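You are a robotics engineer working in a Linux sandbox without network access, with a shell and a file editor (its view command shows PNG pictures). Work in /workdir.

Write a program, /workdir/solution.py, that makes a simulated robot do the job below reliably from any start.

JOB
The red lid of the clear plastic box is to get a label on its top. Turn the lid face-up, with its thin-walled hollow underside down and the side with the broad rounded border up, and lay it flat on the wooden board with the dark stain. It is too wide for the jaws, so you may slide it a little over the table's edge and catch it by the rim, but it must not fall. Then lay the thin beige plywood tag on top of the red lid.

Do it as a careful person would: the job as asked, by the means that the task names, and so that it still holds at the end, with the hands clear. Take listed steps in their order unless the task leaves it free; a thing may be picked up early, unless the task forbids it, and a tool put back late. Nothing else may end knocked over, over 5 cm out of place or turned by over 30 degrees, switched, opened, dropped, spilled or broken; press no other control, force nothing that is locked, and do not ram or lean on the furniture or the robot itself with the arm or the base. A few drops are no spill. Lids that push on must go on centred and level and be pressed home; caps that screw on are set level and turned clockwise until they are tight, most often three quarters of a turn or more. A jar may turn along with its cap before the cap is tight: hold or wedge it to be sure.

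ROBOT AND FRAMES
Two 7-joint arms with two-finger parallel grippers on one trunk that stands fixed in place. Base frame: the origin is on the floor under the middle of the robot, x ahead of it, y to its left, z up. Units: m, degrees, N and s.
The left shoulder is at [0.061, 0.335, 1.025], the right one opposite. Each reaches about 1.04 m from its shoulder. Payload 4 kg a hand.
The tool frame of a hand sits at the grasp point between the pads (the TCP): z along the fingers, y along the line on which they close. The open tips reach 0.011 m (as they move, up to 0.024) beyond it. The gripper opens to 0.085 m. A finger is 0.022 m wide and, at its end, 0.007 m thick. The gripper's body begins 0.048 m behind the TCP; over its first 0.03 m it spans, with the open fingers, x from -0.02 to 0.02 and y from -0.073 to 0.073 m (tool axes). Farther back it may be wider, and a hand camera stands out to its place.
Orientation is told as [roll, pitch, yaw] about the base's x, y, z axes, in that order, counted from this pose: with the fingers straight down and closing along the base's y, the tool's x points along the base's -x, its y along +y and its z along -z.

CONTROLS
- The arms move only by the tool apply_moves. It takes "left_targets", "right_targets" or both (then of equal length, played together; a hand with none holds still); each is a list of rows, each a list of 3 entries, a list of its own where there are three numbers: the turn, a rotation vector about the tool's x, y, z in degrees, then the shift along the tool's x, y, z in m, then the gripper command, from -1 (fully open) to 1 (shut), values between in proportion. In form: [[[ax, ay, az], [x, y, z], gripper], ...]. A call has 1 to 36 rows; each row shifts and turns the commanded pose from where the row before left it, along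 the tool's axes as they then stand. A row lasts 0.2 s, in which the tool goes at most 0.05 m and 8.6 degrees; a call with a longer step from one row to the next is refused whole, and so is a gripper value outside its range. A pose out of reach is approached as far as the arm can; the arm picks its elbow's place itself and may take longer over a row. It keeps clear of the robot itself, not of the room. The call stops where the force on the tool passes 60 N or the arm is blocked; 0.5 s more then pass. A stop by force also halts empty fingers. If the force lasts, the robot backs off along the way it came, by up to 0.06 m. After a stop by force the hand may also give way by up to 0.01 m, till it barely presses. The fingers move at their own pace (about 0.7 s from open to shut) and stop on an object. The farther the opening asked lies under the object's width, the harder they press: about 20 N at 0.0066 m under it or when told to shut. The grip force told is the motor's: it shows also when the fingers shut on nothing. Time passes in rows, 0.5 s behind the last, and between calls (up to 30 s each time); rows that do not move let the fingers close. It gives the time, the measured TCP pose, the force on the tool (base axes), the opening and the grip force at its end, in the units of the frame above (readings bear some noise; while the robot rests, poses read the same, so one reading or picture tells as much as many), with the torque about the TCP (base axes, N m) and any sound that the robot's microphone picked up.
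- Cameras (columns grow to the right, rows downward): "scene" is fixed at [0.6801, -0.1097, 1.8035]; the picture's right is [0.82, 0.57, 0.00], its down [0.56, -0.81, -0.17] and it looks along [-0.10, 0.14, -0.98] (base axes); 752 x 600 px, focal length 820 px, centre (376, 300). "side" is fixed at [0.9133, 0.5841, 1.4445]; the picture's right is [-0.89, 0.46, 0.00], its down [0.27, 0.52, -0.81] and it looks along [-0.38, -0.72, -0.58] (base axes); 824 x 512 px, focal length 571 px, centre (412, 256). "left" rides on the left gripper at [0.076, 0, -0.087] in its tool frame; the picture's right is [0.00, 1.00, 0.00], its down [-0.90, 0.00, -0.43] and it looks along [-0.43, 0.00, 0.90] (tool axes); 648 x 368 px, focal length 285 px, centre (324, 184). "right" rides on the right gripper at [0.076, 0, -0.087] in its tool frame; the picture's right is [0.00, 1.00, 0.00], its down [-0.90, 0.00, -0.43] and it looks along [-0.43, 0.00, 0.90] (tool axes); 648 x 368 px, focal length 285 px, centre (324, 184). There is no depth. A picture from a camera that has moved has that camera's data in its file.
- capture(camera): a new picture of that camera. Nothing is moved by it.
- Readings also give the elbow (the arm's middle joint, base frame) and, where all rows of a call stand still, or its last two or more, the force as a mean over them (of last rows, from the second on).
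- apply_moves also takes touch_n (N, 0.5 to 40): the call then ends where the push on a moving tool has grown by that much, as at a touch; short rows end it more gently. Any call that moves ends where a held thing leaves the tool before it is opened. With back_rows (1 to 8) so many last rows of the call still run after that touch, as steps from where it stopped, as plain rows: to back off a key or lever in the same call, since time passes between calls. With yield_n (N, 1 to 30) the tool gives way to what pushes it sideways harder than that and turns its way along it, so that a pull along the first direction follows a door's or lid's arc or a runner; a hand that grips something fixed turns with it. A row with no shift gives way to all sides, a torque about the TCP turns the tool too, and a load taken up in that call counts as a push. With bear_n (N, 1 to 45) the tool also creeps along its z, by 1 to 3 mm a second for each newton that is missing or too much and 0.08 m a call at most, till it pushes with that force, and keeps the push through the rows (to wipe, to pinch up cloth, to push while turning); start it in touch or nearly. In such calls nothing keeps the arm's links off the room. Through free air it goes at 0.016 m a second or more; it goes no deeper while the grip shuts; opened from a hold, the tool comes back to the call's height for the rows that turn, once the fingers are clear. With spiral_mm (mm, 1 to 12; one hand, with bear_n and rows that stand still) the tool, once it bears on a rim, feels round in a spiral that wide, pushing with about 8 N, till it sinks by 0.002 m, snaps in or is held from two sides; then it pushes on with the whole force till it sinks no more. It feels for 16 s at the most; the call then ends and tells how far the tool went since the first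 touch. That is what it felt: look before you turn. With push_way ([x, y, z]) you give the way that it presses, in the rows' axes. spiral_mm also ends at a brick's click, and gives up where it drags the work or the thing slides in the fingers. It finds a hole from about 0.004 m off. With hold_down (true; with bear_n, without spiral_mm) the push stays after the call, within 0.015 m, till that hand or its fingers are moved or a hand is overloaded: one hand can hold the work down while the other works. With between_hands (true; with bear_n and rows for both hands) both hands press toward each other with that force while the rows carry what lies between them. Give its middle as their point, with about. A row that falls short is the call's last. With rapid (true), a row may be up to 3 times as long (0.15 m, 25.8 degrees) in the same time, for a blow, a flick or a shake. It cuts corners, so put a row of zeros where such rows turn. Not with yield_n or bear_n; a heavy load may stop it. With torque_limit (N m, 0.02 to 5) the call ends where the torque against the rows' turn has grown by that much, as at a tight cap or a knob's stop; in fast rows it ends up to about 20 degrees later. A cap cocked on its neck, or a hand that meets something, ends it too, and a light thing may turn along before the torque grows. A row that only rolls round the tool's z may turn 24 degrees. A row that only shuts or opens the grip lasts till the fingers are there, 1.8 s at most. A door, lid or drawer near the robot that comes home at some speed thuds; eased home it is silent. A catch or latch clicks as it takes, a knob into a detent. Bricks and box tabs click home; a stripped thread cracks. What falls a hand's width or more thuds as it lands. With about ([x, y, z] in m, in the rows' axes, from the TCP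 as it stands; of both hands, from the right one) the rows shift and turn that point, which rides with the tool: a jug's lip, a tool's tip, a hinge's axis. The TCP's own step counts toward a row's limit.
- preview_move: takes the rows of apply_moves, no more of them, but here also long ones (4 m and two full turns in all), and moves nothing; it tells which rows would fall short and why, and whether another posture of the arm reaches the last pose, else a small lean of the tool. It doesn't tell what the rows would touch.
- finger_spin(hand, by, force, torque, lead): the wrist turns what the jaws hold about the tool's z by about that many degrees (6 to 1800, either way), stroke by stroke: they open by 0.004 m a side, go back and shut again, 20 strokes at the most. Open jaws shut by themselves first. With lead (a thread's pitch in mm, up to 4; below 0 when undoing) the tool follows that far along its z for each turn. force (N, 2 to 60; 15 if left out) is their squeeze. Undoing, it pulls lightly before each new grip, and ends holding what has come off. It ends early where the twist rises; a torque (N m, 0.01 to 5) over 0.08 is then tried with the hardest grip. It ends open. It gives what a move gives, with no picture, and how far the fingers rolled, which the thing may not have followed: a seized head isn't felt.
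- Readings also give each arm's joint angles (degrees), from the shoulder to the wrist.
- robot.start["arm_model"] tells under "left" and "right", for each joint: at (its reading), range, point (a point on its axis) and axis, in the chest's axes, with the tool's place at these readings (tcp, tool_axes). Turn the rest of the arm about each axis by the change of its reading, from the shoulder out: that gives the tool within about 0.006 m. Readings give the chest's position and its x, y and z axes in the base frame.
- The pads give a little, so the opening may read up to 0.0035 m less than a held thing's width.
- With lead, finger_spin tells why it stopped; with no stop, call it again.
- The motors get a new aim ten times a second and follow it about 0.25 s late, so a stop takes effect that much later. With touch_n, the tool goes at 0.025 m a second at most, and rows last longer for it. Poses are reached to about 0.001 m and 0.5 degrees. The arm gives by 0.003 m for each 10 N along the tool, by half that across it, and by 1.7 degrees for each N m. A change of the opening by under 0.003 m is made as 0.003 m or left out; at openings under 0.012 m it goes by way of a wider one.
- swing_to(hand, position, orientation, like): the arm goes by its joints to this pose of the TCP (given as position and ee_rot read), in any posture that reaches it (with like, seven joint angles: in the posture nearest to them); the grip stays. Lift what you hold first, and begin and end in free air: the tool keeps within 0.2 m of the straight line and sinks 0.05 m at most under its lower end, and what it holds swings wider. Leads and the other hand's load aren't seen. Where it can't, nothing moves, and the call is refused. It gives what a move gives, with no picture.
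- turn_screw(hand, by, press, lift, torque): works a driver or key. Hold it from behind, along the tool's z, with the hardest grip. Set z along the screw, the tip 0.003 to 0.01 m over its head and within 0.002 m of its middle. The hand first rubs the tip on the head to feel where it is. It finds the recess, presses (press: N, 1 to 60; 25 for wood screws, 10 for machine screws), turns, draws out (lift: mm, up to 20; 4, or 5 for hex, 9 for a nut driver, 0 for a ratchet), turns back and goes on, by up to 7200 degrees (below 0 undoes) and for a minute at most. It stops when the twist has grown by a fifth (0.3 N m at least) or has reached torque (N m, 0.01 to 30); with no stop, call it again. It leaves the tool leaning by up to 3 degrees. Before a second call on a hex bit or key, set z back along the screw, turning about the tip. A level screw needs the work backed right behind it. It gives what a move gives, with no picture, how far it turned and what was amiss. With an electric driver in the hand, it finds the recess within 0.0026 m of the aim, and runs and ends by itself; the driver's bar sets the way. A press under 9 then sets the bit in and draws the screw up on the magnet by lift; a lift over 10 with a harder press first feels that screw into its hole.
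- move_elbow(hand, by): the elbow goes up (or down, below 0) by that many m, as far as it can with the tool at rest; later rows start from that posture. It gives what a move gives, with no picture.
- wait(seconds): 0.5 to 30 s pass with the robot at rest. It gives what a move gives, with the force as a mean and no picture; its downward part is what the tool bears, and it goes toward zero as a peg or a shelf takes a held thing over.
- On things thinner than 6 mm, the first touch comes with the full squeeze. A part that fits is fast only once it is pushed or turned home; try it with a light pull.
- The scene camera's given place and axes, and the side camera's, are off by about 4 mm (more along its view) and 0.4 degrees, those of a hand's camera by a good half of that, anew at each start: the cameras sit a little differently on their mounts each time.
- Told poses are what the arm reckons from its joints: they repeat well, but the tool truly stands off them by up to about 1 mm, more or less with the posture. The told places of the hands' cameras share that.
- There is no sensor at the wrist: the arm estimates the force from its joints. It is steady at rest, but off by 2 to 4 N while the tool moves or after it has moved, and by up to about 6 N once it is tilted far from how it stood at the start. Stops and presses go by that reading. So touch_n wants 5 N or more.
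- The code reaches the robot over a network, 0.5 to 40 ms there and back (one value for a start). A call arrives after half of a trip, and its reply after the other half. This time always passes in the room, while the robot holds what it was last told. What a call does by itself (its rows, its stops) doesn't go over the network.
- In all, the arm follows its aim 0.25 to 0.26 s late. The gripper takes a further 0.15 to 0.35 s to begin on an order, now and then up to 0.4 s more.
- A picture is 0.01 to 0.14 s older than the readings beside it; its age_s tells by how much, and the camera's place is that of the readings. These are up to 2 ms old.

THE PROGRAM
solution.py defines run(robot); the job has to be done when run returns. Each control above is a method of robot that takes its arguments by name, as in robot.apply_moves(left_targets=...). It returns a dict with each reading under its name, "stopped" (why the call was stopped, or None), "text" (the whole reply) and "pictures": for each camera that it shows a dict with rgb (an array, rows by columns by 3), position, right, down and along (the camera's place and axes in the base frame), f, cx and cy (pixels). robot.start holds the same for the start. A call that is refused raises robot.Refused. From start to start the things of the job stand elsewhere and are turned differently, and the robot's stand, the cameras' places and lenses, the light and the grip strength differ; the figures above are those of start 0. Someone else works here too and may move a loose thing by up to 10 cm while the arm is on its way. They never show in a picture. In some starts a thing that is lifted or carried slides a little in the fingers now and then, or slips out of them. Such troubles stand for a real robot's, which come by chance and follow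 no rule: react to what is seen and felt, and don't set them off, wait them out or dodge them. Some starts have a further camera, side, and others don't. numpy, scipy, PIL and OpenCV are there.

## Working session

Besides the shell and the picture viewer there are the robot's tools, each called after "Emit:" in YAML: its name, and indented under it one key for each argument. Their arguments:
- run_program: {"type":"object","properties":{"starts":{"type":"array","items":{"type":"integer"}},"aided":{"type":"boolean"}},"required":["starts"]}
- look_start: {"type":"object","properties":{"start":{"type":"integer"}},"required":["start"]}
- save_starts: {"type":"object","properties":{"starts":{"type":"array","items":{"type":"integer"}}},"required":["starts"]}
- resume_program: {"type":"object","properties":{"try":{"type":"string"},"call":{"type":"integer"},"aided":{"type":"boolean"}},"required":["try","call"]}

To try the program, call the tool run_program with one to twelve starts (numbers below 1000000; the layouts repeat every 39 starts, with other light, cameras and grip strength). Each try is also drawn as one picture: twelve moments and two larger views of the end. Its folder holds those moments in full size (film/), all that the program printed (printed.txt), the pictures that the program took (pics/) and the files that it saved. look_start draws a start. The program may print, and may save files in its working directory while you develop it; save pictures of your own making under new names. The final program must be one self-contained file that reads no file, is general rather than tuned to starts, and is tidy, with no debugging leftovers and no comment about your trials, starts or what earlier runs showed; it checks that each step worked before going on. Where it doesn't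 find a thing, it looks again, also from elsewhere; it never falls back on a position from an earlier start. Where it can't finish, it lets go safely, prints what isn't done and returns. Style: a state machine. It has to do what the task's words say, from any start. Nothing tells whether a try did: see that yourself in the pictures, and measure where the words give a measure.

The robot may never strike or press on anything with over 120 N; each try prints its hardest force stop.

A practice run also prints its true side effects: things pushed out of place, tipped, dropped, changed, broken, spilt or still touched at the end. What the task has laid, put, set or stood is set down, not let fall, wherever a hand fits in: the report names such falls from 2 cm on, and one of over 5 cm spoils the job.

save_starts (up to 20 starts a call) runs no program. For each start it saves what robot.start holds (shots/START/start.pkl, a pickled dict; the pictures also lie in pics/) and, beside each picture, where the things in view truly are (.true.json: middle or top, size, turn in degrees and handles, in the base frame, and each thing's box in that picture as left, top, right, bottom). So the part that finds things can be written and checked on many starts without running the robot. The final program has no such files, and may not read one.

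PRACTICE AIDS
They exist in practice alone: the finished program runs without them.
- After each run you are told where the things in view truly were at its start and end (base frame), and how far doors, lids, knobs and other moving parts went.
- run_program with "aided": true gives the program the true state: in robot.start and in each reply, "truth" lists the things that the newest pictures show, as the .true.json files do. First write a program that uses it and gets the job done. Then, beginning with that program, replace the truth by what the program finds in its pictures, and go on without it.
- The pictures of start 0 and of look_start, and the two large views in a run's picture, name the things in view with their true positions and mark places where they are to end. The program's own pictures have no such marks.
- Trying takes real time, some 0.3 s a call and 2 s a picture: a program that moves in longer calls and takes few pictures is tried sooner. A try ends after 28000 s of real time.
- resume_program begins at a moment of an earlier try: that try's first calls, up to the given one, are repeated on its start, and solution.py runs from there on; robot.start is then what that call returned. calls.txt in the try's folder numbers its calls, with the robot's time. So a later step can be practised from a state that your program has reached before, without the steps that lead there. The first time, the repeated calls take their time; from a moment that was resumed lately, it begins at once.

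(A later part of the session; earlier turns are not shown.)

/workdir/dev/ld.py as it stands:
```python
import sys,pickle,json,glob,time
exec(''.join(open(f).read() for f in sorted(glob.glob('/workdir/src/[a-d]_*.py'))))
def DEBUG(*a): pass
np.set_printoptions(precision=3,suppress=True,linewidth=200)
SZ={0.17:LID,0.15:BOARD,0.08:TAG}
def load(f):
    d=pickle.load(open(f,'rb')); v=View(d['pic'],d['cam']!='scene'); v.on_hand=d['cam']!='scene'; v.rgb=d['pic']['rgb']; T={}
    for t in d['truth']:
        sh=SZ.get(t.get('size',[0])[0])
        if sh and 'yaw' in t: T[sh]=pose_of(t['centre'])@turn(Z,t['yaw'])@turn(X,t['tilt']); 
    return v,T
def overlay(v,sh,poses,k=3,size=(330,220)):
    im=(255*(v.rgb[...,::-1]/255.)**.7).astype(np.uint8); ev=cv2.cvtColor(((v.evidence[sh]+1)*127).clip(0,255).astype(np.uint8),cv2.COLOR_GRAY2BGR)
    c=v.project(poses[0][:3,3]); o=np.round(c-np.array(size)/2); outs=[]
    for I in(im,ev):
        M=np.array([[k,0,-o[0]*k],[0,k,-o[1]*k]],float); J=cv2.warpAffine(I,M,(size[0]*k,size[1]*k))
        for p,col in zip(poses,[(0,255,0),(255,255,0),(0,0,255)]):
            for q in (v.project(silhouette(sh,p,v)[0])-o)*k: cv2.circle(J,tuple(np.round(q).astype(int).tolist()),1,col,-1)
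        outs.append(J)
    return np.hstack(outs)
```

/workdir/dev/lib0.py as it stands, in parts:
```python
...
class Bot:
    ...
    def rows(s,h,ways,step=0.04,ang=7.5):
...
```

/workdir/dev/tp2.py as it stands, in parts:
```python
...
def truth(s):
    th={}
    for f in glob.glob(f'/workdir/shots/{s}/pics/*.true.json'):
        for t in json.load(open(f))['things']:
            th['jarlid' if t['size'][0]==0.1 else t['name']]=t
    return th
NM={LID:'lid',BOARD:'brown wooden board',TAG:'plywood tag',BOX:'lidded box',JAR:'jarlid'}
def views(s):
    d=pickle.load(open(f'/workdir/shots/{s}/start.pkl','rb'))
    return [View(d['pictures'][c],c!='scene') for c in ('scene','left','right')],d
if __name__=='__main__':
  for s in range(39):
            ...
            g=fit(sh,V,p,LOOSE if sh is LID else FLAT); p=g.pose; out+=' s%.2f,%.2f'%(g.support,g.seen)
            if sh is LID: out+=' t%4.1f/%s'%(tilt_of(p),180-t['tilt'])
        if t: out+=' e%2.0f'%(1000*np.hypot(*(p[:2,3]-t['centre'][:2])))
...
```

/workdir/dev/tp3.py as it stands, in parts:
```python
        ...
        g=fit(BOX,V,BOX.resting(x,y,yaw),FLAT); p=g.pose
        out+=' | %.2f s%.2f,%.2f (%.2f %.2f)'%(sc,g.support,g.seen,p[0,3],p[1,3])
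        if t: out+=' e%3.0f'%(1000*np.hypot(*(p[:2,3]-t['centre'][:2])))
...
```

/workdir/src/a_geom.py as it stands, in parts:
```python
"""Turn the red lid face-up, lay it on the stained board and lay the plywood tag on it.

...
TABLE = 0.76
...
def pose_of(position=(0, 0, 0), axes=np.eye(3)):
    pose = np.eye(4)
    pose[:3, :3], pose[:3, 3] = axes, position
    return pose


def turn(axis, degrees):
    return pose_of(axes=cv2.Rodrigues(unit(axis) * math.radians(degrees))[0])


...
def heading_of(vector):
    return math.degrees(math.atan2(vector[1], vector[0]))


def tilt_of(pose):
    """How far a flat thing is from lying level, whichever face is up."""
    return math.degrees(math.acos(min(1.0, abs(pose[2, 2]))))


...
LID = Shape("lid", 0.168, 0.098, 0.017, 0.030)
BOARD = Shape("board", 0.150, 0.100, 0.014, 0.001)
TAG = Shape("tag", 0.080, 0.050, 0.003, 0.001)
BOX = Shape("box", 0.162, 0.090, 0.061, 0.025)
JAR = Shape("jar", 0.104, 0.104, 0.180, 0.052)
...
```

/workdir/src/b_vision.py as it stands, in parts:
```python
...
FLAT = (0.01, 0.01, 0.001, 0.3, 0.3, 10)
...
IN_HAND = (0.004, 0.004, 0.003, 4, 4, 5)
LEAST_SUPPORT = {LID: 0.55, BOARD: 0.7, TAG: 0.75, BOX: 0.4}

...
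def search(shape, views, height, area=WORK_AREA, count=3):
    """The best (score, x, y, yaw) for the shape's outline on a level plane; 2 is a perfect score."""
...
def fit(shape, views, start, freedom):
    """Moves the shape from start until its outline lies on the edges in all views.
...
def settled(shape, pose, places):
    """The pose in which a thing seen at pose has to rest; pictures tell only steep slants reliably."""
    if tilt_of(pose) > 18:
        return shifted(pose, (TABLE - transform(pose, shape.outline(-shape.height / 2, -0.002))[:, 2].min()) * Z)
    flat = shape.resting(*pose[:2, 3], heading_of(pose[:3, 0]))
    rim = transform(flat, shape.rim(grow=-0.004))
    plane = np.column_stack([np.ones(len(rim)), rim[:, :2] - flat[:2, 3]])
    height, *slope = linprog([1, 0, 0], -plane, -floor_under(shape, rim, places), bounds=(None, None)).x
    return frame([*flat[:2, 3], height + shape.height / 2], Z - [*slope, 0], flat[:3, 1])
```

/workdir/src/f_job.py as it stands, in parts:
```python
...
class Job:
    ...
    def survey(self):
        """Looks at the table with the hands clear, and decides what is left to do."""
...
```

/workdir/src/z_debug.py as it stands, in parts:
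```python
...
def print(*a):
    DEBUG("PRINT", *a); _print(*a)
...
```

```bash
        return np.vstack([place_balls(self.pose, hand_balls(self.width)), forward(self.side, self.joints[None])[2][0]])

    def holds(self):
        return self.hold is not None and self.hold.widths[0] < self.width < self.hold.widths[1]

    def check_hold(self):
        if self.hold and not self.holds():
            raise Setback(f"the {self.hold.shape.name} is not in the {self.name} hand")

    def play(self, poses, step, spin, **options):
        """Runs straight from pose to pose, unchecked, and returns why the arm was stopped, if it was."""
        command = float(np.clip(1 - 2 * self.opening / FULL_OPENING, -1, 1))
        rows = []
        for pose in poses:
            distance, angle = gap(self.goal, pose)
            count = max(1, math.ceil(max(distance / step, angle / spin)))
            axes, shift = self.goal[:3, :3], (pose[:3, 3] - self.goal[:3, 3]) / count
            twist = Rotation.from_matrix(axes.T @ pose[:3, :3]).as_rotvec() / count
            for _ in range(count):
                rows.append([np.degrees(twist).tolist(), (axes.T @ shift).tolist(), command])
                axes = axes @ cv2.Rodrigues(twist)[0]
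            self.goal = pose
        for first in range(0, len(rows), 36):
            self.readings.update(self.robot.apply_moves(**{self.name + "_targets": rows[first:first + 36]}, **options))
            if self.readings["stopped"]:
                DEBUG("stop", self.name, self.readings["stopped"][:200])
                self.goal = self.pose
                return self.readings["stopped"]
        return None

    def move(self, *poses, step=0.045, spin=8.0):
        """A move through free air, which is checked to have arrived."""
        stopped = self.play([*poses, poses[-1]], step, spin)
        if not stopped and near(self.pose, self.goal, 0.02, 8) and not near(self.pose, self.goal, 0.003, 1.5):
            DEBUG("correct", gap(self.pose, self.goal))
            self.goal = self.pose
            stopped = self.play([poses[-1]] * 2, step, spin)
        if stopped or not near(self.pose, self.goal, 0.02, 8):
            DEBUG("short", gap(self.pose, self.goal), self.joints)
            self.goal = self.pose
            raise Setback(f"the {self.name} arm did not arrive: {stopped or 'it fell short'}")
        self.check_hold()

    def feel(self, pose, beyond):
        """Goes slowly to the pose and a little beyond, until it touches.

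        Returns how far short of the pose the touch came (below 0: beyond it), or None if there was none.
        """
        way = unit(pose[:3, 3] - self.goal[:3, 3])
        if not self.play([shifted(pose, beyond * way)], 0.003, 2.0, touch_n=6):
            return None
        short = float((pose[:3, 3] - self.pose[:3, 3]) @ way)
        self.goal = shifted(pose, -short * way)
        DEBUG("touch short %.4f" % short)
        self.check_hold()
        return short

    def land(self, pose, early, late):
        """Comes down on the pose by touch; backs away if the touch is too early or there is none."""
        start = self.goal
        short = self.feel(pose, late)
        if short is None or short > early:
            self.move(start)
            raise Setback("nothing was felt where expected" if short is None else "something is in the way")

    def back_out(self):
        if self.pose[2, 3] < TRAVEL_HEIGHT - 0.04:
            self.play([backed(self.goal, 0.06)], 0.015, 8.0)
            self.goal = self.pose

    def grip(self, opening):
        self.opening = opening
        self.play([self.goal], 1, 1)

    def take(self, hold, opening):
        self.grip(opening)
        self.hold = hold
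        DEBUG("take", hold.shape.name, self.width, self.readings[self.name + "_grasp_force"])
        self.check_hold()

    def let_go(self):
        hold, self.hold = self.hold, None
        self.grip(hold.release)

    def enter(self, route, direct=False):
        """Goes to the start of a planned route."""
        pace = {"step": 0.03, "spin": 6.0} if self.hold else {}
        raised, stage = aloft(self.side, self.goal), aloft(self.side, route.poses[0])
        if direct:
            self.move(route.poses[0], **pace)
        elif route.joints is None:
            self.move(raised, stage, route.poses[0], **pace)
        else:
            self.move(raised, **pace)
            self.swing(stage, route.joints)
            self.move(route.poses[0], **pace)

    def swing(self, pose, joints):
        angles = Rotation.from_matrix(pose[:3, :3] @ FINGERS_DOWN).as_euler("xyz", degrees=True)
        try:
            self.readings.update(self.robot.swing_to(hand=self.name, position=pose[:3, 3].tolist(),
                                                     orientation=angles.tolist(), like=joints.tolist()))
        except self.robot.Refused as refusal:
            raise Setback(f"the {self.name} arm cannot swing there: {refusal}") from refusal
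        DEBUG("swing", self.name, np.round(self.joints - joints))
        self.goal = pose if near(self.pose, pose, 0.005, 2) else self.pose
        if self.readings["stopped"]:
            raise Setback(f"the {self.name} arm was stopped: {self.readings['stopped']}")

EOF
cat > src/f_job.py <<'EOF'

# ------------------------------------------------------------------ the job

MOST_SETBACKS = 10
MOST_SURVEYS = 16
LOOKOUTS = [(0.62, 0.0), (0.82, 0.15), (0.60, 0.30), (0.62, -0.32), (0.85, -0.25), (0.90, 0.05)]
BARE_TABLE = Shape("table", 0.3, 0.3, 0.014, 0.01)


class Job:
    def __init__(self, robot):
        self.robot = robot
        self.readings = dict(robot.start)
        self.arms = [Arm(robot, self.readings, name) for name in ("left", "right")]
        self.taker, self.giver = self.arms
        self.taking = None              # the taker's route, from the meeting place to the board
        self.places = {}                # where the things on the table were last seen
        self.overview = None            # the scene camera's picture at the last survey
        self.face_up = False            # None while it is not known how the lid lies
        self.lid_done = False
        self.tried = []                 # grips and set-downs already tried; others are preferred

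    def run(self):
        handlers = {
            State.SURVEY: self.survey, State.PINCH_LID: self.pinch_lid, State.HAND_OVER: self.hand_over,
            State.TURN_LID: self.turn_lid, State.SET_LID_DOWN: self.set_lid_down, State.SHIFT_LID: self.shift_lid,
            State.PICK_TAG: self.pick_tag, State.DRAG_TAG: self.drag_tag, State.LAY_TAG: self.lay_tag,
            State.RECOVER: self.recover,
        }
        state, visits = State.SURVEY, Counter()
        while state is not State.DONE:
            visits[state] += 1
            if visits[State.RECOVER] > MOST_SETBACKS or visits[State.SURVEY] > MOST_SURVEYS:
                self.give_up()
                return
            DEBUG("STATE", state.name)
            try:
                state = handlers[state]()
            except Setback as setback:
                print(f"{state.name}: {setback}")
                state = State.RECOVER
        print("Done: the lid lies face-up on the board and the tag lies on the lid.")

    # ---- seeing

    def view(self, camera):
        return View(self.robot.capture(camera=camera)["pictures"][camera], on_hand=camera != "scene")

    def spot(self, shape, views, expected=None):
        """Notes where the views show the thing, and tells whether they do."""
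        for view in views if JAR in self.places else ():
            view.hide(JAR, self.places[JAR], (BOARD, TAG, BOX))
        pose = locate(shape, views, expected)
        if pose is not None:
            DEBUG("free", pose)
            pose = track(shape, views, settled(shape, pose, self.places))
        if pose is not None:
            self.places[shape] = settled(shape, pose, self.places)
            DEBUG("spot", shape.name, self.places[shape])
        return pose is not None

    def refresh(self, shape, *cameras):
        """Looks again where the thing was, since it may have been moved."""
        if not self.spot(shape, [self.view(camera) for camera in cameras], self.places[shape]):
            raise Setback(f"the {shape.name} is no longer where it was")

    def refresh_hold(self, arm, views):
        """Measures how the lid sits in the hand, since it may have slid."""
        lid = arm.pose @ arm.hold.pose
        sighting = max((fit(LID, views, lid, slack * np.array(IN_HAND)) for slack in (1, 3)),
                       key=lambda sighting: round(sighting.support, 1))
        DEBUG("hold", sighting.pose, sighting.support, sighting.seen, gap(sighting.pose, lid))
        if sighting.support > 0.5 and sighting.seen > 0.2:
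            arm.hold.pose = np.linalg.inv(arm.pose) @ sighting.pose

    def look_at(self, point, distance, arms, extra=()):
        """Brings the camera of one of the arms over the point and returns that arm, or None if none gets there."""
        for arm in sorted(arms, key=lambda arm: -arm.side * point[1]):
            route = self.plan(arm, look_routes(arm.side, point, distance), FULL_OPENING, extra=extra)
            if route:
                arm.opening = FULL_OPENING
                arm.enter(route)
                return arm
        return None

    def glance(self, point, distance):
        """A picture of the point from close by, in a list that is empty if no hand gets there."""
        arm = self.look_at(point, distance, self.arms)
        if arm is None:
            return []
        view = self.view(arm.name)
        self.park(arm)
        return [view]

    def find(self, shape, views):
        """Finds the thing in the views, or else by looking over the table from other places."""
        if self.spot(shape, views):
            return
        for x, y in LOOKOUTS:
            views = self.glance(np.array([x, y, TABLE]), 0.4)
            if views and self.spot(shape, views):
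                return
        raise Setback(f"the {shape.name} is not to be seen")

    # ---- moving

    def other(self, arm):
        return self.arms[arm is self.arms[0]]

    def plan(self, arm, routes, opening, touched=(), extra=(), without=None, direct=False):
        """The best route that keeps clear of the things, the trunk, the other arm and the extra balls."""
        blocks = {shape: pose for shape, pose in self.places.items() if shape is not without}
        room = Room({TRUNK: TRUNK.resting(0, 0, 0, floor=0), **blocks},
                    np.vstack([self.other(arm).balls(), *extra]), opening, touched)
        for route, pose in product(routes, self.tried):
            route.cost += len(route.poses) > 1 and near(route.poses[1], pose, 0.012, 12)
        return plan(arm.side, arm.joints, routes, room, direct)

    def choose_arm(self, make_routes, opening, touched):
        """The arm with the better route, and that route, which is None if neither has one."""
        options = [(arm, self.plan(arm, make_routes(arm), opening, touched)) for arm in self.arms]
        DEBUG("costs", [route and round(route.cost, 2) for _, route in options])
        return min(options, key=lambda option: option[1].cost if option[1] else np.inf)

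    def park(self, arm):
        if not stands_back(arm.side, arm.pose):
            arm.opening = FULL_OPENING
            home = Route([forward(arm.side, HOME_JOINTS[None])[0][0]], joints=HOME_JOINTS)
            arm.enter(self.plan(arm, park_routes(arm.side), FULL_OPENING) or home)

    def approach(self, arm, make_routes, opening, touched, look):
        """Goes to the start of the best route and looks again from there, until the thing has stayed put."""
        if not arm.hold:
            arm.opening = opening
        for _ in range(4):
            direct = arm.hold and self.plan(arm, make_routes(arm), opening, touched, direct=True)
            route = direct or self.plan(arm, make_routes(arm), opening, touched)
            if not route:
                raise Setback(f"the {arm.name} arm finds no free way")
            DEBUG("route", arm.name, round(route.cost, 2), "direct" if direct else "", route.poses[1])
            arm.enter(route, bool(direct))
            look()
            close = [replace(route, cost=gap(route.poses[0], arm.goal)[1]) for route in make_routes(arm)
                     if near(route.poses[0], arm.goal, 0.015, 6)]
            route = self.plan(arm, close, opening, touched, direct=True)
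            if route:
                arm.move(route.poses[0])
                self.tried.append(route.poses[1])
                return route
        raise Setback("the things do not stay where they were seen")

    def release_lid(self, route):
        """Sets down the lid that the taker holds across its thickness, from the start of its route."""
        arm = self.taker
        above, seated, low, out, away = route.poses
        short = arm.feel(seated, 0.0)
        if short is not None and short > 0.008:
            arm.move(above)
            raise Setback("something is in the lid's way")
        self.face_up = bool((arm.pose @ arm.hold.pose)[2, 2] > 0)
        arm.let_go()
        arm.move(low, step=0.006, spin=3.0)
        arm.move(out, step=0.003)
        arm.move(away)

    def free_place(self, around):
        """The (x, y) near around where the table is clear of the other things."""
        points = np.array([[x, y, TABLE] for x, y in product(np.arange(0.60, 0.73, 0.03), np.arange(-0.3, 0.35, 0.03))])
        space = np.min([np.ones(len(points))] + [shape.distance(pose, points) for shape, pose in self.places.items()], 0)
        return points[np.argmax(np.minimum(space, 0.13) - 0.1 * np.linalg.norm(points - around, axis=1)), :2]

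    def put_down(self, arm):
        """Lays what the hand holds on a free part of the table."""
        hold = arm.hold
        x, y = self.free_place(arm.pose[:3, 3])
        held = hold.pose @ turn(X, 180 * ((arm.pose @ hold.pose)[2, 2] < 0))
        across = hold.resume is State.TURN_LID
        if across:
            routes = set_down_routes(held, BARE_TABLE, BARE_TABLE.resting(x, y, 0, TABLE - BARE_TABLE.height))
        else:
            routes = lowering_routes(held, hold.shape.resting(x, y, 0))
        direct = self.plan(arm, routes, hold.release, direct=True)
        route = direct or self.plan(arm, routes, hold.release)
        if route:
            arm.enter(route, bool(direct))
        if route and across:
            self.release_lid(route)
        else:
            arm.feel(route.poses[1] if route else shifted(arm.goal, (TABLE - arm.goal[2, 3]) * Z), 0.01)
            arm.let_go()
            arm.back_out()

    # ---- the states

    def survey(self):
        """Looks at the table with the hands clear, and decides what is left to do."""
        for arm in sorted(self.arms, key=lambda arm: -arm.pose[2, 3]):
            self.park(arm)
        views = [self.view(camera) for camera in ("scene", "left", "right")]
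        self.overview, self.lid_done = views[0], False
        score, x, y, _ = search(JAR, views, TABLE + JAR.height)[0]
        DEBUG("jar", score, x, y)
        if score > 0.8:
            self.places[JAR] = JAR.resting(x, y, 0)
        self.spot(BOX, views)
        board = self.places.pop(BOARD, None)
        for shape in (LID, TAG):
            self.places.pop(shape, None)
        self.spot(BOARD, views)
        self.find(LID, views)
        if BOARD not in self.places:
            self.find_covered_board(views, board)
        if self.face_up is None:
            close = self.glance(self.places[LID][:3, 3], 0.27)
            if not close or not self.spot(LID, close, self.places[LID]):
                raise Setback("it cannot be seen which face of the lid is up")
            self.face_up = not shows_hollow(close[0], self.places[LID])
        if not self.face_up:
            return State.PINCH_LID
        lid = self.places[LID]
        DEBUG("lid offset", lid[:2, 3] - self.places[BOARD][:2, 3])
        if tilt_of(lid) > 1 or np.linalg.norm(lid[:2, 3] - self.places[BOARD][:2, 3]) > 0.022:
            return State.SHIFT_LID
        self.lid_done = True
        if not self.spot(TAG, views, tag_place(lid)) or LID.inset(lid, self.places[TAG][:3, 3]) < LID_BORDER:
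            self.places.pop(TAG, None)
            self.find(TAG, views)
            return State.PICK_TAG
        return State.DONE

    def find_covered_board(self, views, last_seen):
        """Finds the board by the corners that show beside the lid, or else anywhere on the table."""
        lid = self.places[LID]
        under_lid = last_seen is not None and np.linalg.norm(last_seen[:2, 3] - lid[:2, 3]) < 0.03
        expected = last_seen if under_lid else BOARD.resting(*lid[:2, 3], heading_of(lid[:3, 0]))
        if not self.spot(BOARD, views, expected):
            if under_lid:
                self.places[BOARD] = last_seen
            else:
                self.find(BOARD, views)
        self.spot(LID, views, settled(LID, lid, self.places))

    def pinch_lid(self):
        """One hand waits at the meeting place; the other lifts the lid by its wall and brings it there."""
        options = []
        for taker in self.arms:
            meeting = meeting_pose(taker.side)
            taking = self.plan(taker, taking_routes(meeting, self.places[BOARD]), RELEASE_OPENING, (BOARD,), without=LID)
            if taking:
                waiting = place_balls(taking.poses[0], hand_balls(TAKE_OPENING))
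                giving = self.plan(self.other(taker), pinch_routes(self.places[LID], meeting), PINCH_OPENING,
                                   (LID,), [waiting])
                DEBUG("costs", taker.name, taking.cost, giving and giving.cost)
                if giving:
                    options.append((taking.cost + giving.cost, taker, taking))
        if not options:
            raise Setback("no way is found to take the lid and set it down")
        _, taker, self.taking = min(options, key=lambda option: option[0])
        giver = self.other(taker)
        self.taker, self.giver = taker, giver
        taker.opening = TAKE_OPENING
        taker.enter(self.taking)
        route = self.approach(giver, lambda _: pinch_routes(self.places[LID], meeting_pose(taker.side)),
                              PINCH_OPENING, (LID,), lambda: self.refresh(LID, giver.name, "scene"))
        _, grasp, lifted, raised, passing, *_ = route.poses
        self.face_up = None
        if tilt_of(self.places[LID]) < 18:
            giver.land(grasp, 0.016, 0.018)
            giver.move(backed(giver.goal, 0.0015))
        else:
            giver.move(backed(grasp, 0.002), step=0.008)
        giver.take(Hold(LID, route.held, (0.001, 0.006), PINCH_OPENING, State.HAND_OVER), 0.0)
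        del self.places[LID]
        giver.move(shifted(giver.goal, lifted[:3, 3] - grasp[:3, 3]), step=0.008)
        giver.move(raised, passing, step=0.025, spin=5.0)
        return State.HAND_OVER

    def hand_over(self):
        """The waiting hand grips the lid's free end across its thickness, and the other lets go."""
        giver, taker = self.giver, self.taker
        passing = meeting_pose(taker.side) @ np.linalg.inv(giver.hold.pose)
        if not near(giver.goal, passing, 0.01, 5):
            giver.move(passing, step=0.025, spin=5.0)
        self.refresh_hold(giver, [self.view(giver.name), self.view("scene")])
        lid = giver.pose @ giver.hold.pose
        grip = min((take_pose(lid, flip) for flip in (1, -1)), key=lambda pose: gap(pose, taker.goal)[1])
        taker.opening = TAKE_OPENING
        taker.move(backed(grip, 0.045))
        giver.check_hold()
        taker.move(grip, step=0.012)
        taker.take(Hold(LID, np.linalg.inv(grip) @ lid, (0.012, 0.021), RELEASE_OPENING, State.TURN_LID), 0.0)
        giver.let_go()
        giver.move(shifted(giver.goal, 0.03 * Z), shifted(giver.goal, 0.13 * Z), step=0.02)
        taker.check_hold()
        return State.TURN_LID

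    def turn_lid(self):
        """The free hand goes to watch the board, and the other rolls the lid over."""
        taker = self.taker
        lid = taker.pose @ taker.hold.pose
        way = [place_balls(pose, hand_balls(RELEASE_OPENING)) for pose in self.taking.poses[1:]]
        if not self.look_at(self.places[BOARD][:3, 3], 0.38, [self.giver], way + [[[*lid[:3, 3], 0.09]]]):
            self.park(self.giver)
        if lid[2, 2] < 0.5:
            taker.move(*self.taking.poses[1 if lid[2, 2] < -0.5 else 2:4], step=0.03, spin=7.0)
        return State.SET_LID_DOWN

    def set_lid_down(self):
        taker = self.taker

        def look():
            views = [self.view(self.giver.name), self.view("scene")]
            self.refresh_hold(taker, views)
            self.spot(BOARD, views, self.places[BOARD])

        look()
        self.release_lid(self.approach(taker, lambda _: set_down_routes(taker.hold.pose, BOARD, self.places[BOARD]),
                                       RELEASE_OPENING, (BOARD,), look))
        return State.SURVEY

    def shift_lid(self):
        """Lifts the face-up lid by spreading the fingers in its recess, and sets it on the board's middle."""
        def routes(_):
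            return recess_routes(self.places[LID], self.places[BOARD])

        def look():
            self.refresh(LID, arm.name, "scene")
            self.spot(BOARD, [self.view(arm.name), self.view("scene")], self.places[BOARD])

        arm, _ = self.choose_arm(routes, RECESS_OPENING, (LID, BOARD))
        route = self.approach(arm, routes, RECESS_OPENING, (LID, BOARD), look)
        _, grasp, lifted, over, laid, away = route.poses
        self.face_up = None
        arm.land(grasp, 0.003, 0.004)
        arm.opening = RECESS_GRIP
        arm.play([backed(arm.goal, tip_reach(RECESS_WIDTH) - tip_reach(RECESS_OPENING))], 0.001, 1.0)
        arm.take(Hold(LID, route.held, (RECESS_WIDTH - 0.005, RECESS_GRIP - 0.002), RECESS_OPENING + 0.004), RECESS_GRIP)
        del self.places[LID]
        arm.move(lifted, over, step=0.01, spin=3.0)
        arm.feel(laid, 0.008)
        arm.let_go()
        self.face_up = True
        arm.move(away, step=0.02)
        return State.SURVEY

    def pick_tag(self):
        """Pinches the tag by its long edges, where a hand can get at it that way."""
        def routes(_):
            return tag_routes(self.places[TAG], self.places[LID])

        arm, route = self.choose_arm(routes, TAG_OPENING, (TAG, LID))
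        if route is None or route.cost > 3.2:
            return State.DRAG_TAG
        route = self.approach(arm, routes, TAG_OPENING, (TAG, LID), lambda: self.refresh(TAG, arm.name, "scene"))
        _, grasp, raised, *_ = route.poses
        arm.move(shifted(grasp, 0.012 * Z), step=0.02)
        arm.land(grasp, 0.002, 0.005)
        arm.move(backed(arm.goal, tip_reach(TAG.width) - tip_reach(TAG_OPENING)))
        held = np.linalg.inv(arm.goal) @ self.places[TAG]
        arm.take(Hold(TAG, held, (0.046, 0.054), TAG_RELEASE_OPENING, State.LAY_TAG), 0.043)
        del self.places[TAG]
        arm.move(shifted(arm.goal, 0.01 * Z), raised, step=0.015)
        return State.LAY_TAG

    def drag_tag(self):
        """Draws the tag with the fingertips to where it can be pinched."""
        def routes(arm):
            return drag_routes(arm.side, self.places[TAG], shift)

        for shift in drag_shifts(self.places, self.overview)[:8]:
            arm, route = self.choose_arm(routes, DRAG_OPENING, (TAG,))
            if route:
                break
        else:
            raise Setback("no hand gets at the tag")
        DEBUG("drag", shift)
        route = self.approach(arm, routes, DRAG_OPENING, (TAG,), lambda: self.refresh(TAG, arm.name, "scene"))
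        arm.move(shifted(route.poses[1], 0.012 * Z), step=0.02)
        arm.land(route.poses[1], 0.005, 0.005)
        pressed = shifted(arm.goal, -0.002 * Z)
        arm.play([pressed, shifted(pressed, shift)], 0.008, 4.0)
        arm.move(shifted(arm.goal, 0.06 * Z))
        return State.SURVEY

    def lay_tag(self):
        arm = next(arm for arm in self.arms if arm.hold)
        route = self.approach(arm, lambda _: lay_routes(arm.hold.pose, self.places[LID]), TAG_RELEASE_OPENING, (LID,),
                              lambda: self.refresh(LID, "left", "right", "scene"))
        _, laid, away = route.poses
        arm.move(shifted(laid, 0.02 * Z), step=0.015)
        arm.land(laid, 0.008, 0.005)
        arm.move(shifted(arm.goal, 0.001 * Z))
        arm.let_go()
        arm.move(shifted(arm.goal, 0.015 * Z), away, step=0.01)
        return State.SURVEY

    def recover(self):
        """Frees the empty hands, then goes on with what is still held or lays it down."""
        for arm in self.arms:
            if arm.hold and not arm.holds():
                arm.let_go()
        if self.giver.hold and self.taker.hold:
            self.giver.let_go()
        for arm in self.arms:
            if not arm.hold:
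                arm.back_out()
        for arm in self.arms:
            if arm.hold:
                arm.hold.setbacks += 1
                if arm.hold.resume and arm.hold.setbacks <= 2:
                    return arm.hold.resume
                self.park(self.other(arm))
                self.put_down(arm)
        return State.SURVEY

    def give_up(self):
        """Lays down what is held, clears the hands and tells what is left undone."""
        try:
            while self.recover() is not State.SURVEY:
                continue
            for arm in self.arms:
                self.park(arm)
        except Setback as setback:
            print(f"The hands could not be cleared: {setback}")
        if not self.lid_done:
            print("Not done: the lid does not lie face-up and flat on the board.")
        print("Not done: the tag does not lie on the lid.")


def run(robot):
    Job(robot).run()
EOF
python - <<'EOF'
def sub(f, a, b, n=1):
    s=open(f).read(); assert s.count(a)>=1, (f,a); open(f,'w').write(s.replace(a,b,n))
r='/workdir/src/d_routes.py'
sub(r,"PARK_JOINTS","HOME_JOINTS")
sub(r,"RECESS_GRIP = 0.070\n","RECESS_WIDTH = LID.width - 2 * LID_BORDER - 2 * FINGER_THICKNESS\nRECESS_GRIP = RECESS_WIDTH + 0.008\n")
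s=open(r).read()
i=s.index('def turn_routes'); j=s.index('def set_down_route(')
s=s[:i]+s[j:]
s=s.replace('''def lowering_routes(''','''def taking_routes(lid, board):
    """Before the lid's end, around it, rolled over with the camera passing on top, and on to the board."""
    routes = []
    for flip in (1, -1):
        grip = take_pose(lid, flip)
        roll = 90 * np.sign(grip[2, 1])
        poses = [backed(grip, 0.06), grip, grip @ turn(Z, roll), grip @ turn(Z, 2 * roll)]
        routes += [replace(route, poses=poses + route.poses, loaded_from=1)
                   for route in set_down_routes(np.linalg.inv(grip) @ lid, BOARD, board)]
    return routes


def lowering_routes(''')
s=s.replace('''def lay_routes(held, lid):''','''def tag_place(lid):
    return lid @ pose_of(Z * (LID.height / 2 - LID_RECESS + TAG.height / 2))


def lay_routes(held, lid):''')
s=s.replace('''        goal = lid @ pose_of(Z * (LID.height / 2 - LID_RECESS + TAG.height / 2)) @ turn(Z, skew + half_turn)
        laid = goal @ np.linalg.inv(held)
''','''        laid = tag_place(lid) @ turn(Z, skew + half_turn) @ np.linalg.inv(held)
''')
s=s.replace('''def drag_routes(''','''def drag_shifts(places, overview):
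    """Ways to draw the tag over bare table toward its free middle, the most promising first."""
    tag, rated = places[TAG], []
    for heading, length in product(range(0, 360, 15), (0.06, 0.12, 0.18)):
        shift = length * direction(heading)
        way = tag[:3, 3] + np.linspace(0.4, 1, 6)[:, None] * shift
        space = np.min([shape.distance(pose, way) for shape, pose in places.items() if shape is not TAG], 0)
        swept = np.vstack([transform(shifted(tag, share * shift), TAG.outline(0, 0.005)[::7]) for share in (0.5, 0.75, 1)])
        bare = overview.sample(overview.mat, overview.project(swept))[TAG.distance(tag, swept) > 0.005].mean()
        if space.min() > 0.035 and way[-1, 0] > 0.56:
            far = np.linalg.norm(way[-1, :2] - [0.66, 0.1])
            rated.append((10 * far + 25 * max(0.10 - space[-1], 0) + 2 * (1 - bare), heading, length))
    return [length * direction(heading) for _, heading, length in sorted(rated)]


def drag_routes(''')
open(r,'w').write(s)
EOF
cat > src/z_debug.py <<'EOF'


_log = []
_job = []
T_MAX = 420
def DEBUG(*a):
    def f(x):
        if isinstance(x, np.ndarray) and x.shape == (4, 4):
            return "[%.4f %.4f %.4f yaw %.1f tilt %.1f]" % (*x[:3, 3], heading_of(x[:3, 0]), math.degrees(math.acos(np.clip(x[2, 2], -1, 1))))
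        if isinstance(x, np.ndarray): return str(np.round(x, 4).tolist())
        if isinstance(x, (tuple, list)): return "(" + ",".join(f(y) for y in x) + ")"
        if isinstance(x, (float, np.floating)): return "%.4g" % x
        return str(x)
    t = _job[0].readings.get("t", 0) if _job else 0
    with open("log.txt", "a") as o: o.write("%5.1f " % t + " ".join(f(x) for x in a) + "\n")
    if a[0] == "STATE" and t > T_MAX: raise _Abort()
class _Abort(Exception): pass
_print = print
def print(*a):
    DEBUG("PRINT", *a); _print(*a)
def _v(self, camera):
    import pickle
    rep = self.robot.capture(camera=camera)
    t = rep.get("truth", []); t = t["things"] if isinstance(t, dict) else t
    DEBUG("  view", len(_log), camera, [(x["name"][:5], x["centre"], x.get("yaw"), x.get("tilt")) for x in t if x.get("size",[0])[0] in (0.17,0.15,0.08)])
    pickle.dump(dict(truth=t, cam=camera, t=self.readings["t"], pic=rep["pictures"][camera]), open("cap%03d.pkl" % len(_log), "wb"))
    _log.append(1)
    return View(rep["pictures"][camera], on_hand=camera != "scene")
Job.view = _v
def run(robot):
    _job.append(Job(robot))
    try: _job[0].run()
    except _Abort: print("ABORTED for time")
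EOF
sh build.sh && echo ok
```

```text
ok
```

```bash
cd /workdir; cat > dev/tsurvey.py <<'EOF'
import sys,pickle,json,glob,time
exec(''.join(open(f).read() for f in sorted(glob.glob('/workdir/src/[a-f]_*.py'))))
LOG=[]
def DEBUG(*a): LOG.append(a)
np.set_printoptions(precision=3,suppress=True,linewidth=200)
def truth(s):
    th={}
    for f in glob.glob(f'/workdir/shots/{s}/pics/*.true.json'):
        for t in json.load(open(f))['things']:
            th['jarlid' if t['size'][0]==0.1 else t['name']]=t
    return th
NM={LID:'lid',BOARD:'brown wooden board',TAG:'plywood tag',BOX:'lidded box',JAR:'jarlid'}
class R:
    def __init__(s,n): s.start=pickle.load(open(f'/workdir/shots/{n}/start.pkl','rb'))
    def capture(s,camera): return s.start
if __name__=='__main__':
  for s in (map(int,sys.argv[1:]) if sys.argv[1:] else range(39)):
    th=truth(s); j=Job(R(s)); t0=time.time(); LOG.clear()
    try: st=j.survey().name
    except Exception as e: st=repr(e)
    out='%2d %s'%(s,st)
    for sh in (LID,BOARD,BOX,JAR):
        p=j.places.get(sh); t=th.get(NM[sh])
        out+=' | '+sh.name
        if p is None: out+=' NONE'; continue
        if t: out+=' e%2.0f z%3.0f y%3.0f'%(1000*np.hypot(*(p[:2,3]-t['centre'][:2])),1000*(p[2,3]-t['centre'][2]),(heading_of(p[:3,0])-t['yaw']+90)%180-90)
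        else: out+=' (%.2f %.2f)'%tuple(p[:2,3])
        if sh is LID: out+=' t%4.1f/%s'%(tilt_of(p),180-t['tilt'])
    print(out,'%.1fs'%(time.time()-t0))
    if sys.argv[1:]:
        for l in LOG: print('   ',l if l[0]=='locate' else l[:2])
EOF
python dev/tsurvey.py
```

```text
 0 PINCH_LID | lid e 6 z -1 y  0 t 8.8/9 | board e 7 z  0 y -0 | box (0.62 -0.35) | jar (0.87 -0.06) 1.1s
 1 PINCH_LID | lid e 5 z  1 y -1 t 0.0/0 | board e 4 z  0 y -0 | box NONE | jar e 3 z-77 y-90 0.9s
 2 PINCH_LID | lid e 6 z  0 y -1 t 0.0/0 | board e 5 z  0 y  0 | box (0.59 -0.17) | jar (0.87 -0.10) 0.9s
 3 PINCH_LID | lid e 2 z -1 y  0 t 0.0/1 | board e 4 z  0 y  1 | box (0.59 -0.47) | jar (0.87 -0.10) 0.9s
 4 PINCH_LID | lid e 2 z  0 y -1 t 0.0/0 | board e 2 z  0 y -0 | box NONE | jar (0.86 -0.15) 0.9s
 5 PINCH_LID | lid e 4 z  0 y -0 t 0.0/0 | board e 4 z  0 y -0 | box (0.65 -0.59) | jar (0.91 -0.10) 1.0s
 6 PINCH_LID | lid e 5 z  0 y  0 t 0.0/0 | board e 7 z  0 y  0 | box (0.67 -0.49) | jar (0.91 -0.10) 0.9s
 7 PINCH_LID | lid e 5 z  0 y -0 t 0.0/0 | board e 3 z  0 y  0 | box NONE | jar (0.91 -0.10) 0.8s
 8 PINCH_LID | lid e 5 z -1 y -0 t 0.0/1 | board e 3 z -0 y -0 | box (0.63 -0.27) | jar (0.92 -0.10) 0.9s
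 9 PINCH_LID | lid e 2 z  0 y  0 t 0.0/0 | board e 5 z  0 y -0 | box e 7 z  0 y -1 | jar (0.91 -0.09) 0.9s
10 PINCH_LID | lid e 6 z -2 y -0 t 0.0/1 | board e 7 z  0 y  0 | box (0.58 -0.30) | jar (0.86 -0.11) 0.8s
11 PINCH_LID | lid e 4 z  0 y  0 t 0.0/0 | board e 5 z -0 y  0 | box (0.60 -0.40) | jar (0.87 -0.10) 0.8s
12 PINCH_LID | lid e 4 z -2 y  0 t 0.0/1 | board e 7 z -0 y  0 | box e10 z  0 y -1 | jar (0.91 -0.15) 0.9s
13 PINCH_LID | lid e 9 z  0 y -1 t 0.0/0 | board e 7 z -0 y  0 | box (0.48 -0.51) | jar (0.87 -0.10) 0.9s
14 PINCH_LID | lid e 5 z -1 y -0 t45.1/45 | board e 4 z  0 y -0 | box (0.71 -0.17) | jar (0.91 -0.15) 0.8s
15 PINCH_LID | lid e 5 z -2 y  0 t 0.0/1 | board e 4 z  0 y  0 | box (0.72 -0.42) | jar (0.91 -0.05) 0.8s
16 PINCH_LID | lid e 1 z  0 y -0 t 0.0/0 | board e 0 z  0 y  0 | box (0.61 -0.46) | jar (0.81 -0.15) 0.8s
17 PINCH_LID | lid e 2 z  0 y -1 t 0.0/0 | board e 3 z  0 y  0 | box (0.55 -0.48) | jar (0.91 -0.05) 0.9s
18 PINCH_LID | lid e 5 z  1 y -1 t 0.0/0 | board e 6 z  0 y  0 | box (0.57 -0.54) | jar (0.81 -0.11) 0.8s
19 PINCH_LID | lid e 3 z  0 y -0 t 0.0/0 | board e 3 z  0 y  0 | box e13 z  0 y  0 | jar (0.86 -0.09) 1.1s
20 PINCH_LID | lid e 3 z  0 y -0 t 0.0/0 | board e 2 z  0 y -0 | box e 8 z  0 y -1 | jar (0.81 -0.11) 0.9s
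21 PINCH_LID | lid e 4 z  1 y -0 t 0.0/0 | board e 4 z  0 y -0 | box (0.67 -0.54) | jar (0.92 -0.10) 0.9s
22 PINCH_LID | lid e 8 z -2 y  0 t 0.0/2 | board e 4 z  0 y -0 | box (0.60 -0.54) | jar (0.87 -0.10) 0.9s
23 PINCH_LID | lid e 4 z  0 y  0 t 0.0/0 | board e 2 z  0 y  1 | box (0.55 -0.29) | jar (0.86 -0.10) 0.9s
24 PINCH_LID | lid e 2 z  0 y  0 t 0.0/0 | board e 2 z  0 y -0 | box e 7 z  0 y -0 | jar (0.90 -0.05) 0.9s
25 AttributeError("'R' object has no attribute 'apply_moves'") | lid e 5 z-10 y  2 t 0.0/9 | board NONE | box (0.63 -0.30) | jar (0.86 -0.05) 1.5s
26 PINCH_LID | lid e 4 z  0 y -0 t 0.0/0 | board e 4 z -0 y -0 | box e 5 z  0 y -0 | jar (0.86 -0.10) 0.9s
27 PINCH_LID | lid e 3 z -1 y -0 t 0.0/1 | board e 1 z  0 y  0 | box (0.73 -0.59) | jar (0.90 -0.15) 0.9s
28 PINCH_LID | lid e 2 z -0 y -1 t 8.1/9 | board e 8 z  0 y -0 | box (0.70 -0.24) | jar (0.90 -0.10) 0.8s
29 PINCH_LID | lid e 3 z  1 y -0 t 0.0/0 | board e 1 z  0 y -0 | box NONE | jar (0.87 -0.05) 0.8s
30 PINCH_LID | lid e 4 z  1 y -1 t 0.0/0 | board e 5 z  0 y -0 | box e10 z  1 y -0 | jar e 5 z-77 y-90 0.9s
31 PINCH_LID | lid e 4 z  0 y -0 t 0.0/0 | board e 2 z  0 y  0 | box (0.65 -0.55) | jar (0.86 -0.16) 0.8s
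32 PINCH_LID | lid e 9 z  7 y -1 t19.2/9 | board e 6 z -0 y  0 | box (0.71 -0.45) | jar (0.91 -0.14) 0.9s
33 PINCH_LID | lid e 2 z  0 y  0 t 0.0/0 | board e 1 z  0 y  0 | box NONE | jar (0.86 -0.10) 0.9s
34 PINCH_LID | lid e 2 z -2 y -0 t 0.0/1 | board e 1 z -0 y  0 | box (0.67 -0.32) | jar (0.90 -0.09) 0.9s
35 PINCH_LID | lid e 2 z  0 y -1 t 0.0/0 | board e 2 z  0 y -0 | box (0.57 -0.50) | jar (0.86 -0.11) 0.8s
36 PINCH_LID | lid e 3 z  1 y  1 t 0.0/0 | board e 4 z  0 y  0 | box (0.56 -0.54) | jar (0.81 -0.15) 0.8s
37 PINCH_LID | lid e 7 z -1 y  0 t 0.0/2 | board e 1 z -0 y -0 | box (0.64 -0.33) | jar (0.80 -0.05) 0.8s
38 PINCH_LID | lid e 2 z  0 y  0 t 0.0/0 | board e 5 z  0 y  0 | box e 8 z  0 y -1 | jar (0.86 -0.05) 0.8s
```

```bash
cd /workdir; sed -i 's/if tilt_of(pose) > 18:/if tilt_of(pose) > STEEP:/; s/^LEAST_SUPPORT = /STEEP = 24\nLEAST_SUPPORT = /' src/b_vision.py; sed -i 's/tilt_of(self.places\[LID\]) < 18/tilt_of(self.places[LID]) < STEEP/' src/f_job.py; python dev/tsurvey.py 25 32; cat > dev/t9.py <<'EOF'
exec(open('/workdir/dev/tp2.py').read().split("if __name__")[0])
s=int(sys.argv[1]); th=truth(s); V,d=views(s); t=th[NM[BOARD]]
p=pose_of(t['centre'])@turn(Z,t['yaw']); rows=[]
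for v,c in zip(V,('scene','left','right')):
    v.rgb=d['pictures'][c]['rgb']; rows.append(overlay(v,BOARD,[p],k=2,size=(260,170)))
print(search(BOARD,V,TABLE+BOARD.height),t); g=fit(BOARD,V,p,FLAT); print(g.support,g.seen)
cv2.imwrite('/workdir/v/a.jpg',np.vstack(rows))
EOF
python dev/t9.py 25
```

```text
25 AttributeError("'R' object has no attribute 'apply_moves'") | lid e 5 z-10 y  2 t 0.0/9 | board NONE | box (0.63 -0.30) | jar (0.86 -0.05) 1.4s
    ('jar', 1.5829614400863647)
    ('locate', 'box', False, [(np.float64(0.61), np.float64(0.88)), (np.float64(0.33), np.float64(0.21)), (np.float64(0.16), np.float64(0.28))])
    ('free', array([[-0.394, -0.919,  0.002,  0.629],
       [ 0.919, -0.394,  0.001, -0.303],
       [ 0.   ,  0.002,  1.   ,  0.79 ],
       [ 0.   ,  0.   ,  0.   ,  1.   ]]))
    ('spot', 'box')
    ('locate', 'board', False, [(np.float64(0.47), np.float64(0.49)), (np.float64(0.74), np.float64(0.23)), (np.float64(0.45), np.float64(0.39))])
    ('locate', 'lid', False, [(np.float64(0.83), np.float64(0.96)), (np.float64(0.51), np.float64(0.57)), (np.float64(0.5), np.float64(0.53))])
    ('free', array([[-0.366, -0.917,  0.157,  0.757],
       [ 0.929, -0.349,  0.127, -0.048],
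       [-0.061,  0.193,  0.979,  0.777],
       [ 0.   ,  0.   ,  0.   ,  1.   ]]))
    ('spot', 'lid')
    ('locate', 'board', True, [(np.float64(0.09), np.float64(0.04)), (np.float64(0.47), np.float64(0.49)), (np.float64(0.48), np.float64(0.5)), (np.float64(0.24), np.float64(0.27))])
    ('locate', 'board', False, [(np.float64(0.47), np.float64(0.49)), (np.float64(0.74), np.float64(0.23)), (np.float64(0.45), np.float64(0.39))])
32 PINCH_LID | lid e 3 z -1 y -1 t 8.7/9 | board e 6 z -0 y  0 | box (0.71 -0.45) | jar (0.91 -0.14) 0.9s
    ('jar', 1.8000550270080566)
    ('locate', 'box', False, [(np.float64(0.56), np.float64(0.78)), (np.float64(0.29), np.float64(0.22)), (np.float64(0.07), np.float64(0.1))])
    ('free', array([[ 0.946, -0.323,  0.   ,  0.705],
       [ 0.323,  0.946,  0.   , -0.45 ],
       [-0.001, -0.   ,  1.   ,  0.79 ],
       [ 0.   ,  0.   ,  0.   ,  1.   ]]))
    ('spot', 'box')
    ('locate', 'board', False, [(np.float64(0.95), np.float64(0.76)), (np.float64(0.51), np.float64(0.47)), (np.float64(0.4), np.float64(0.26))])
    ('free', array([[-0.791, -0.612,  0.001,  0.716],
       [ 0.612, -0.791,  0.   , -0.109],
       [ 0.001,  0.001,  1.   ,  0.767],
       [ 0.   ,  0.   ,  0.   ,  1.   ]]))
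    ('spot', 'board')
    ('locate', 'lid', False, [(np.float64(0.68), np.float64(0.83)), (np.float64(0.69), np.float64(0.81)), (np.float64(0.58), np.float64(0.61)), (np.float64(0.77), np.float64(0.88)), (np.float64(0.46), np.float64(0.69)), (np.float64(0.78), np.float64(0.89)), (np.float64(0.78), np.float64(0.89))])
    ('free', array([[ 0.009, -0.944,  0.329,  0.808],
       [ 1.   ,  0.014,  0.011, -0.144],
       [-0.015,  0.328,  0.944,  0.784],
       [ 0.   ,  0.   ,  0.   ,  1.   ]]))
    ('spot', 'lid')
[(1.026996374130249, np.float64(0.6525000000000003), np.float64(-0.0975000000000128), np.float64(127.5)), (0.9170056581497192, np.float64(0.9475000000000007), np.float64(0.49499999999997457), np.float64(15.0)), (0.8099991679191589, np.float64(0.7600000000000005), np.float64(0.6749999999999707), np.float64(172.5))] {'name': 'brown wooden board', 'centre': [0.689, -0.098, 0.767], 'size': [0.15, 0.1, 0.014], 'yaw': -146.0, 'tilt': 0, 'foot_top_z': [0.76, 0.774], 'box': [121, 209, 193, 269]}
0.9285714280408163 0.625
```

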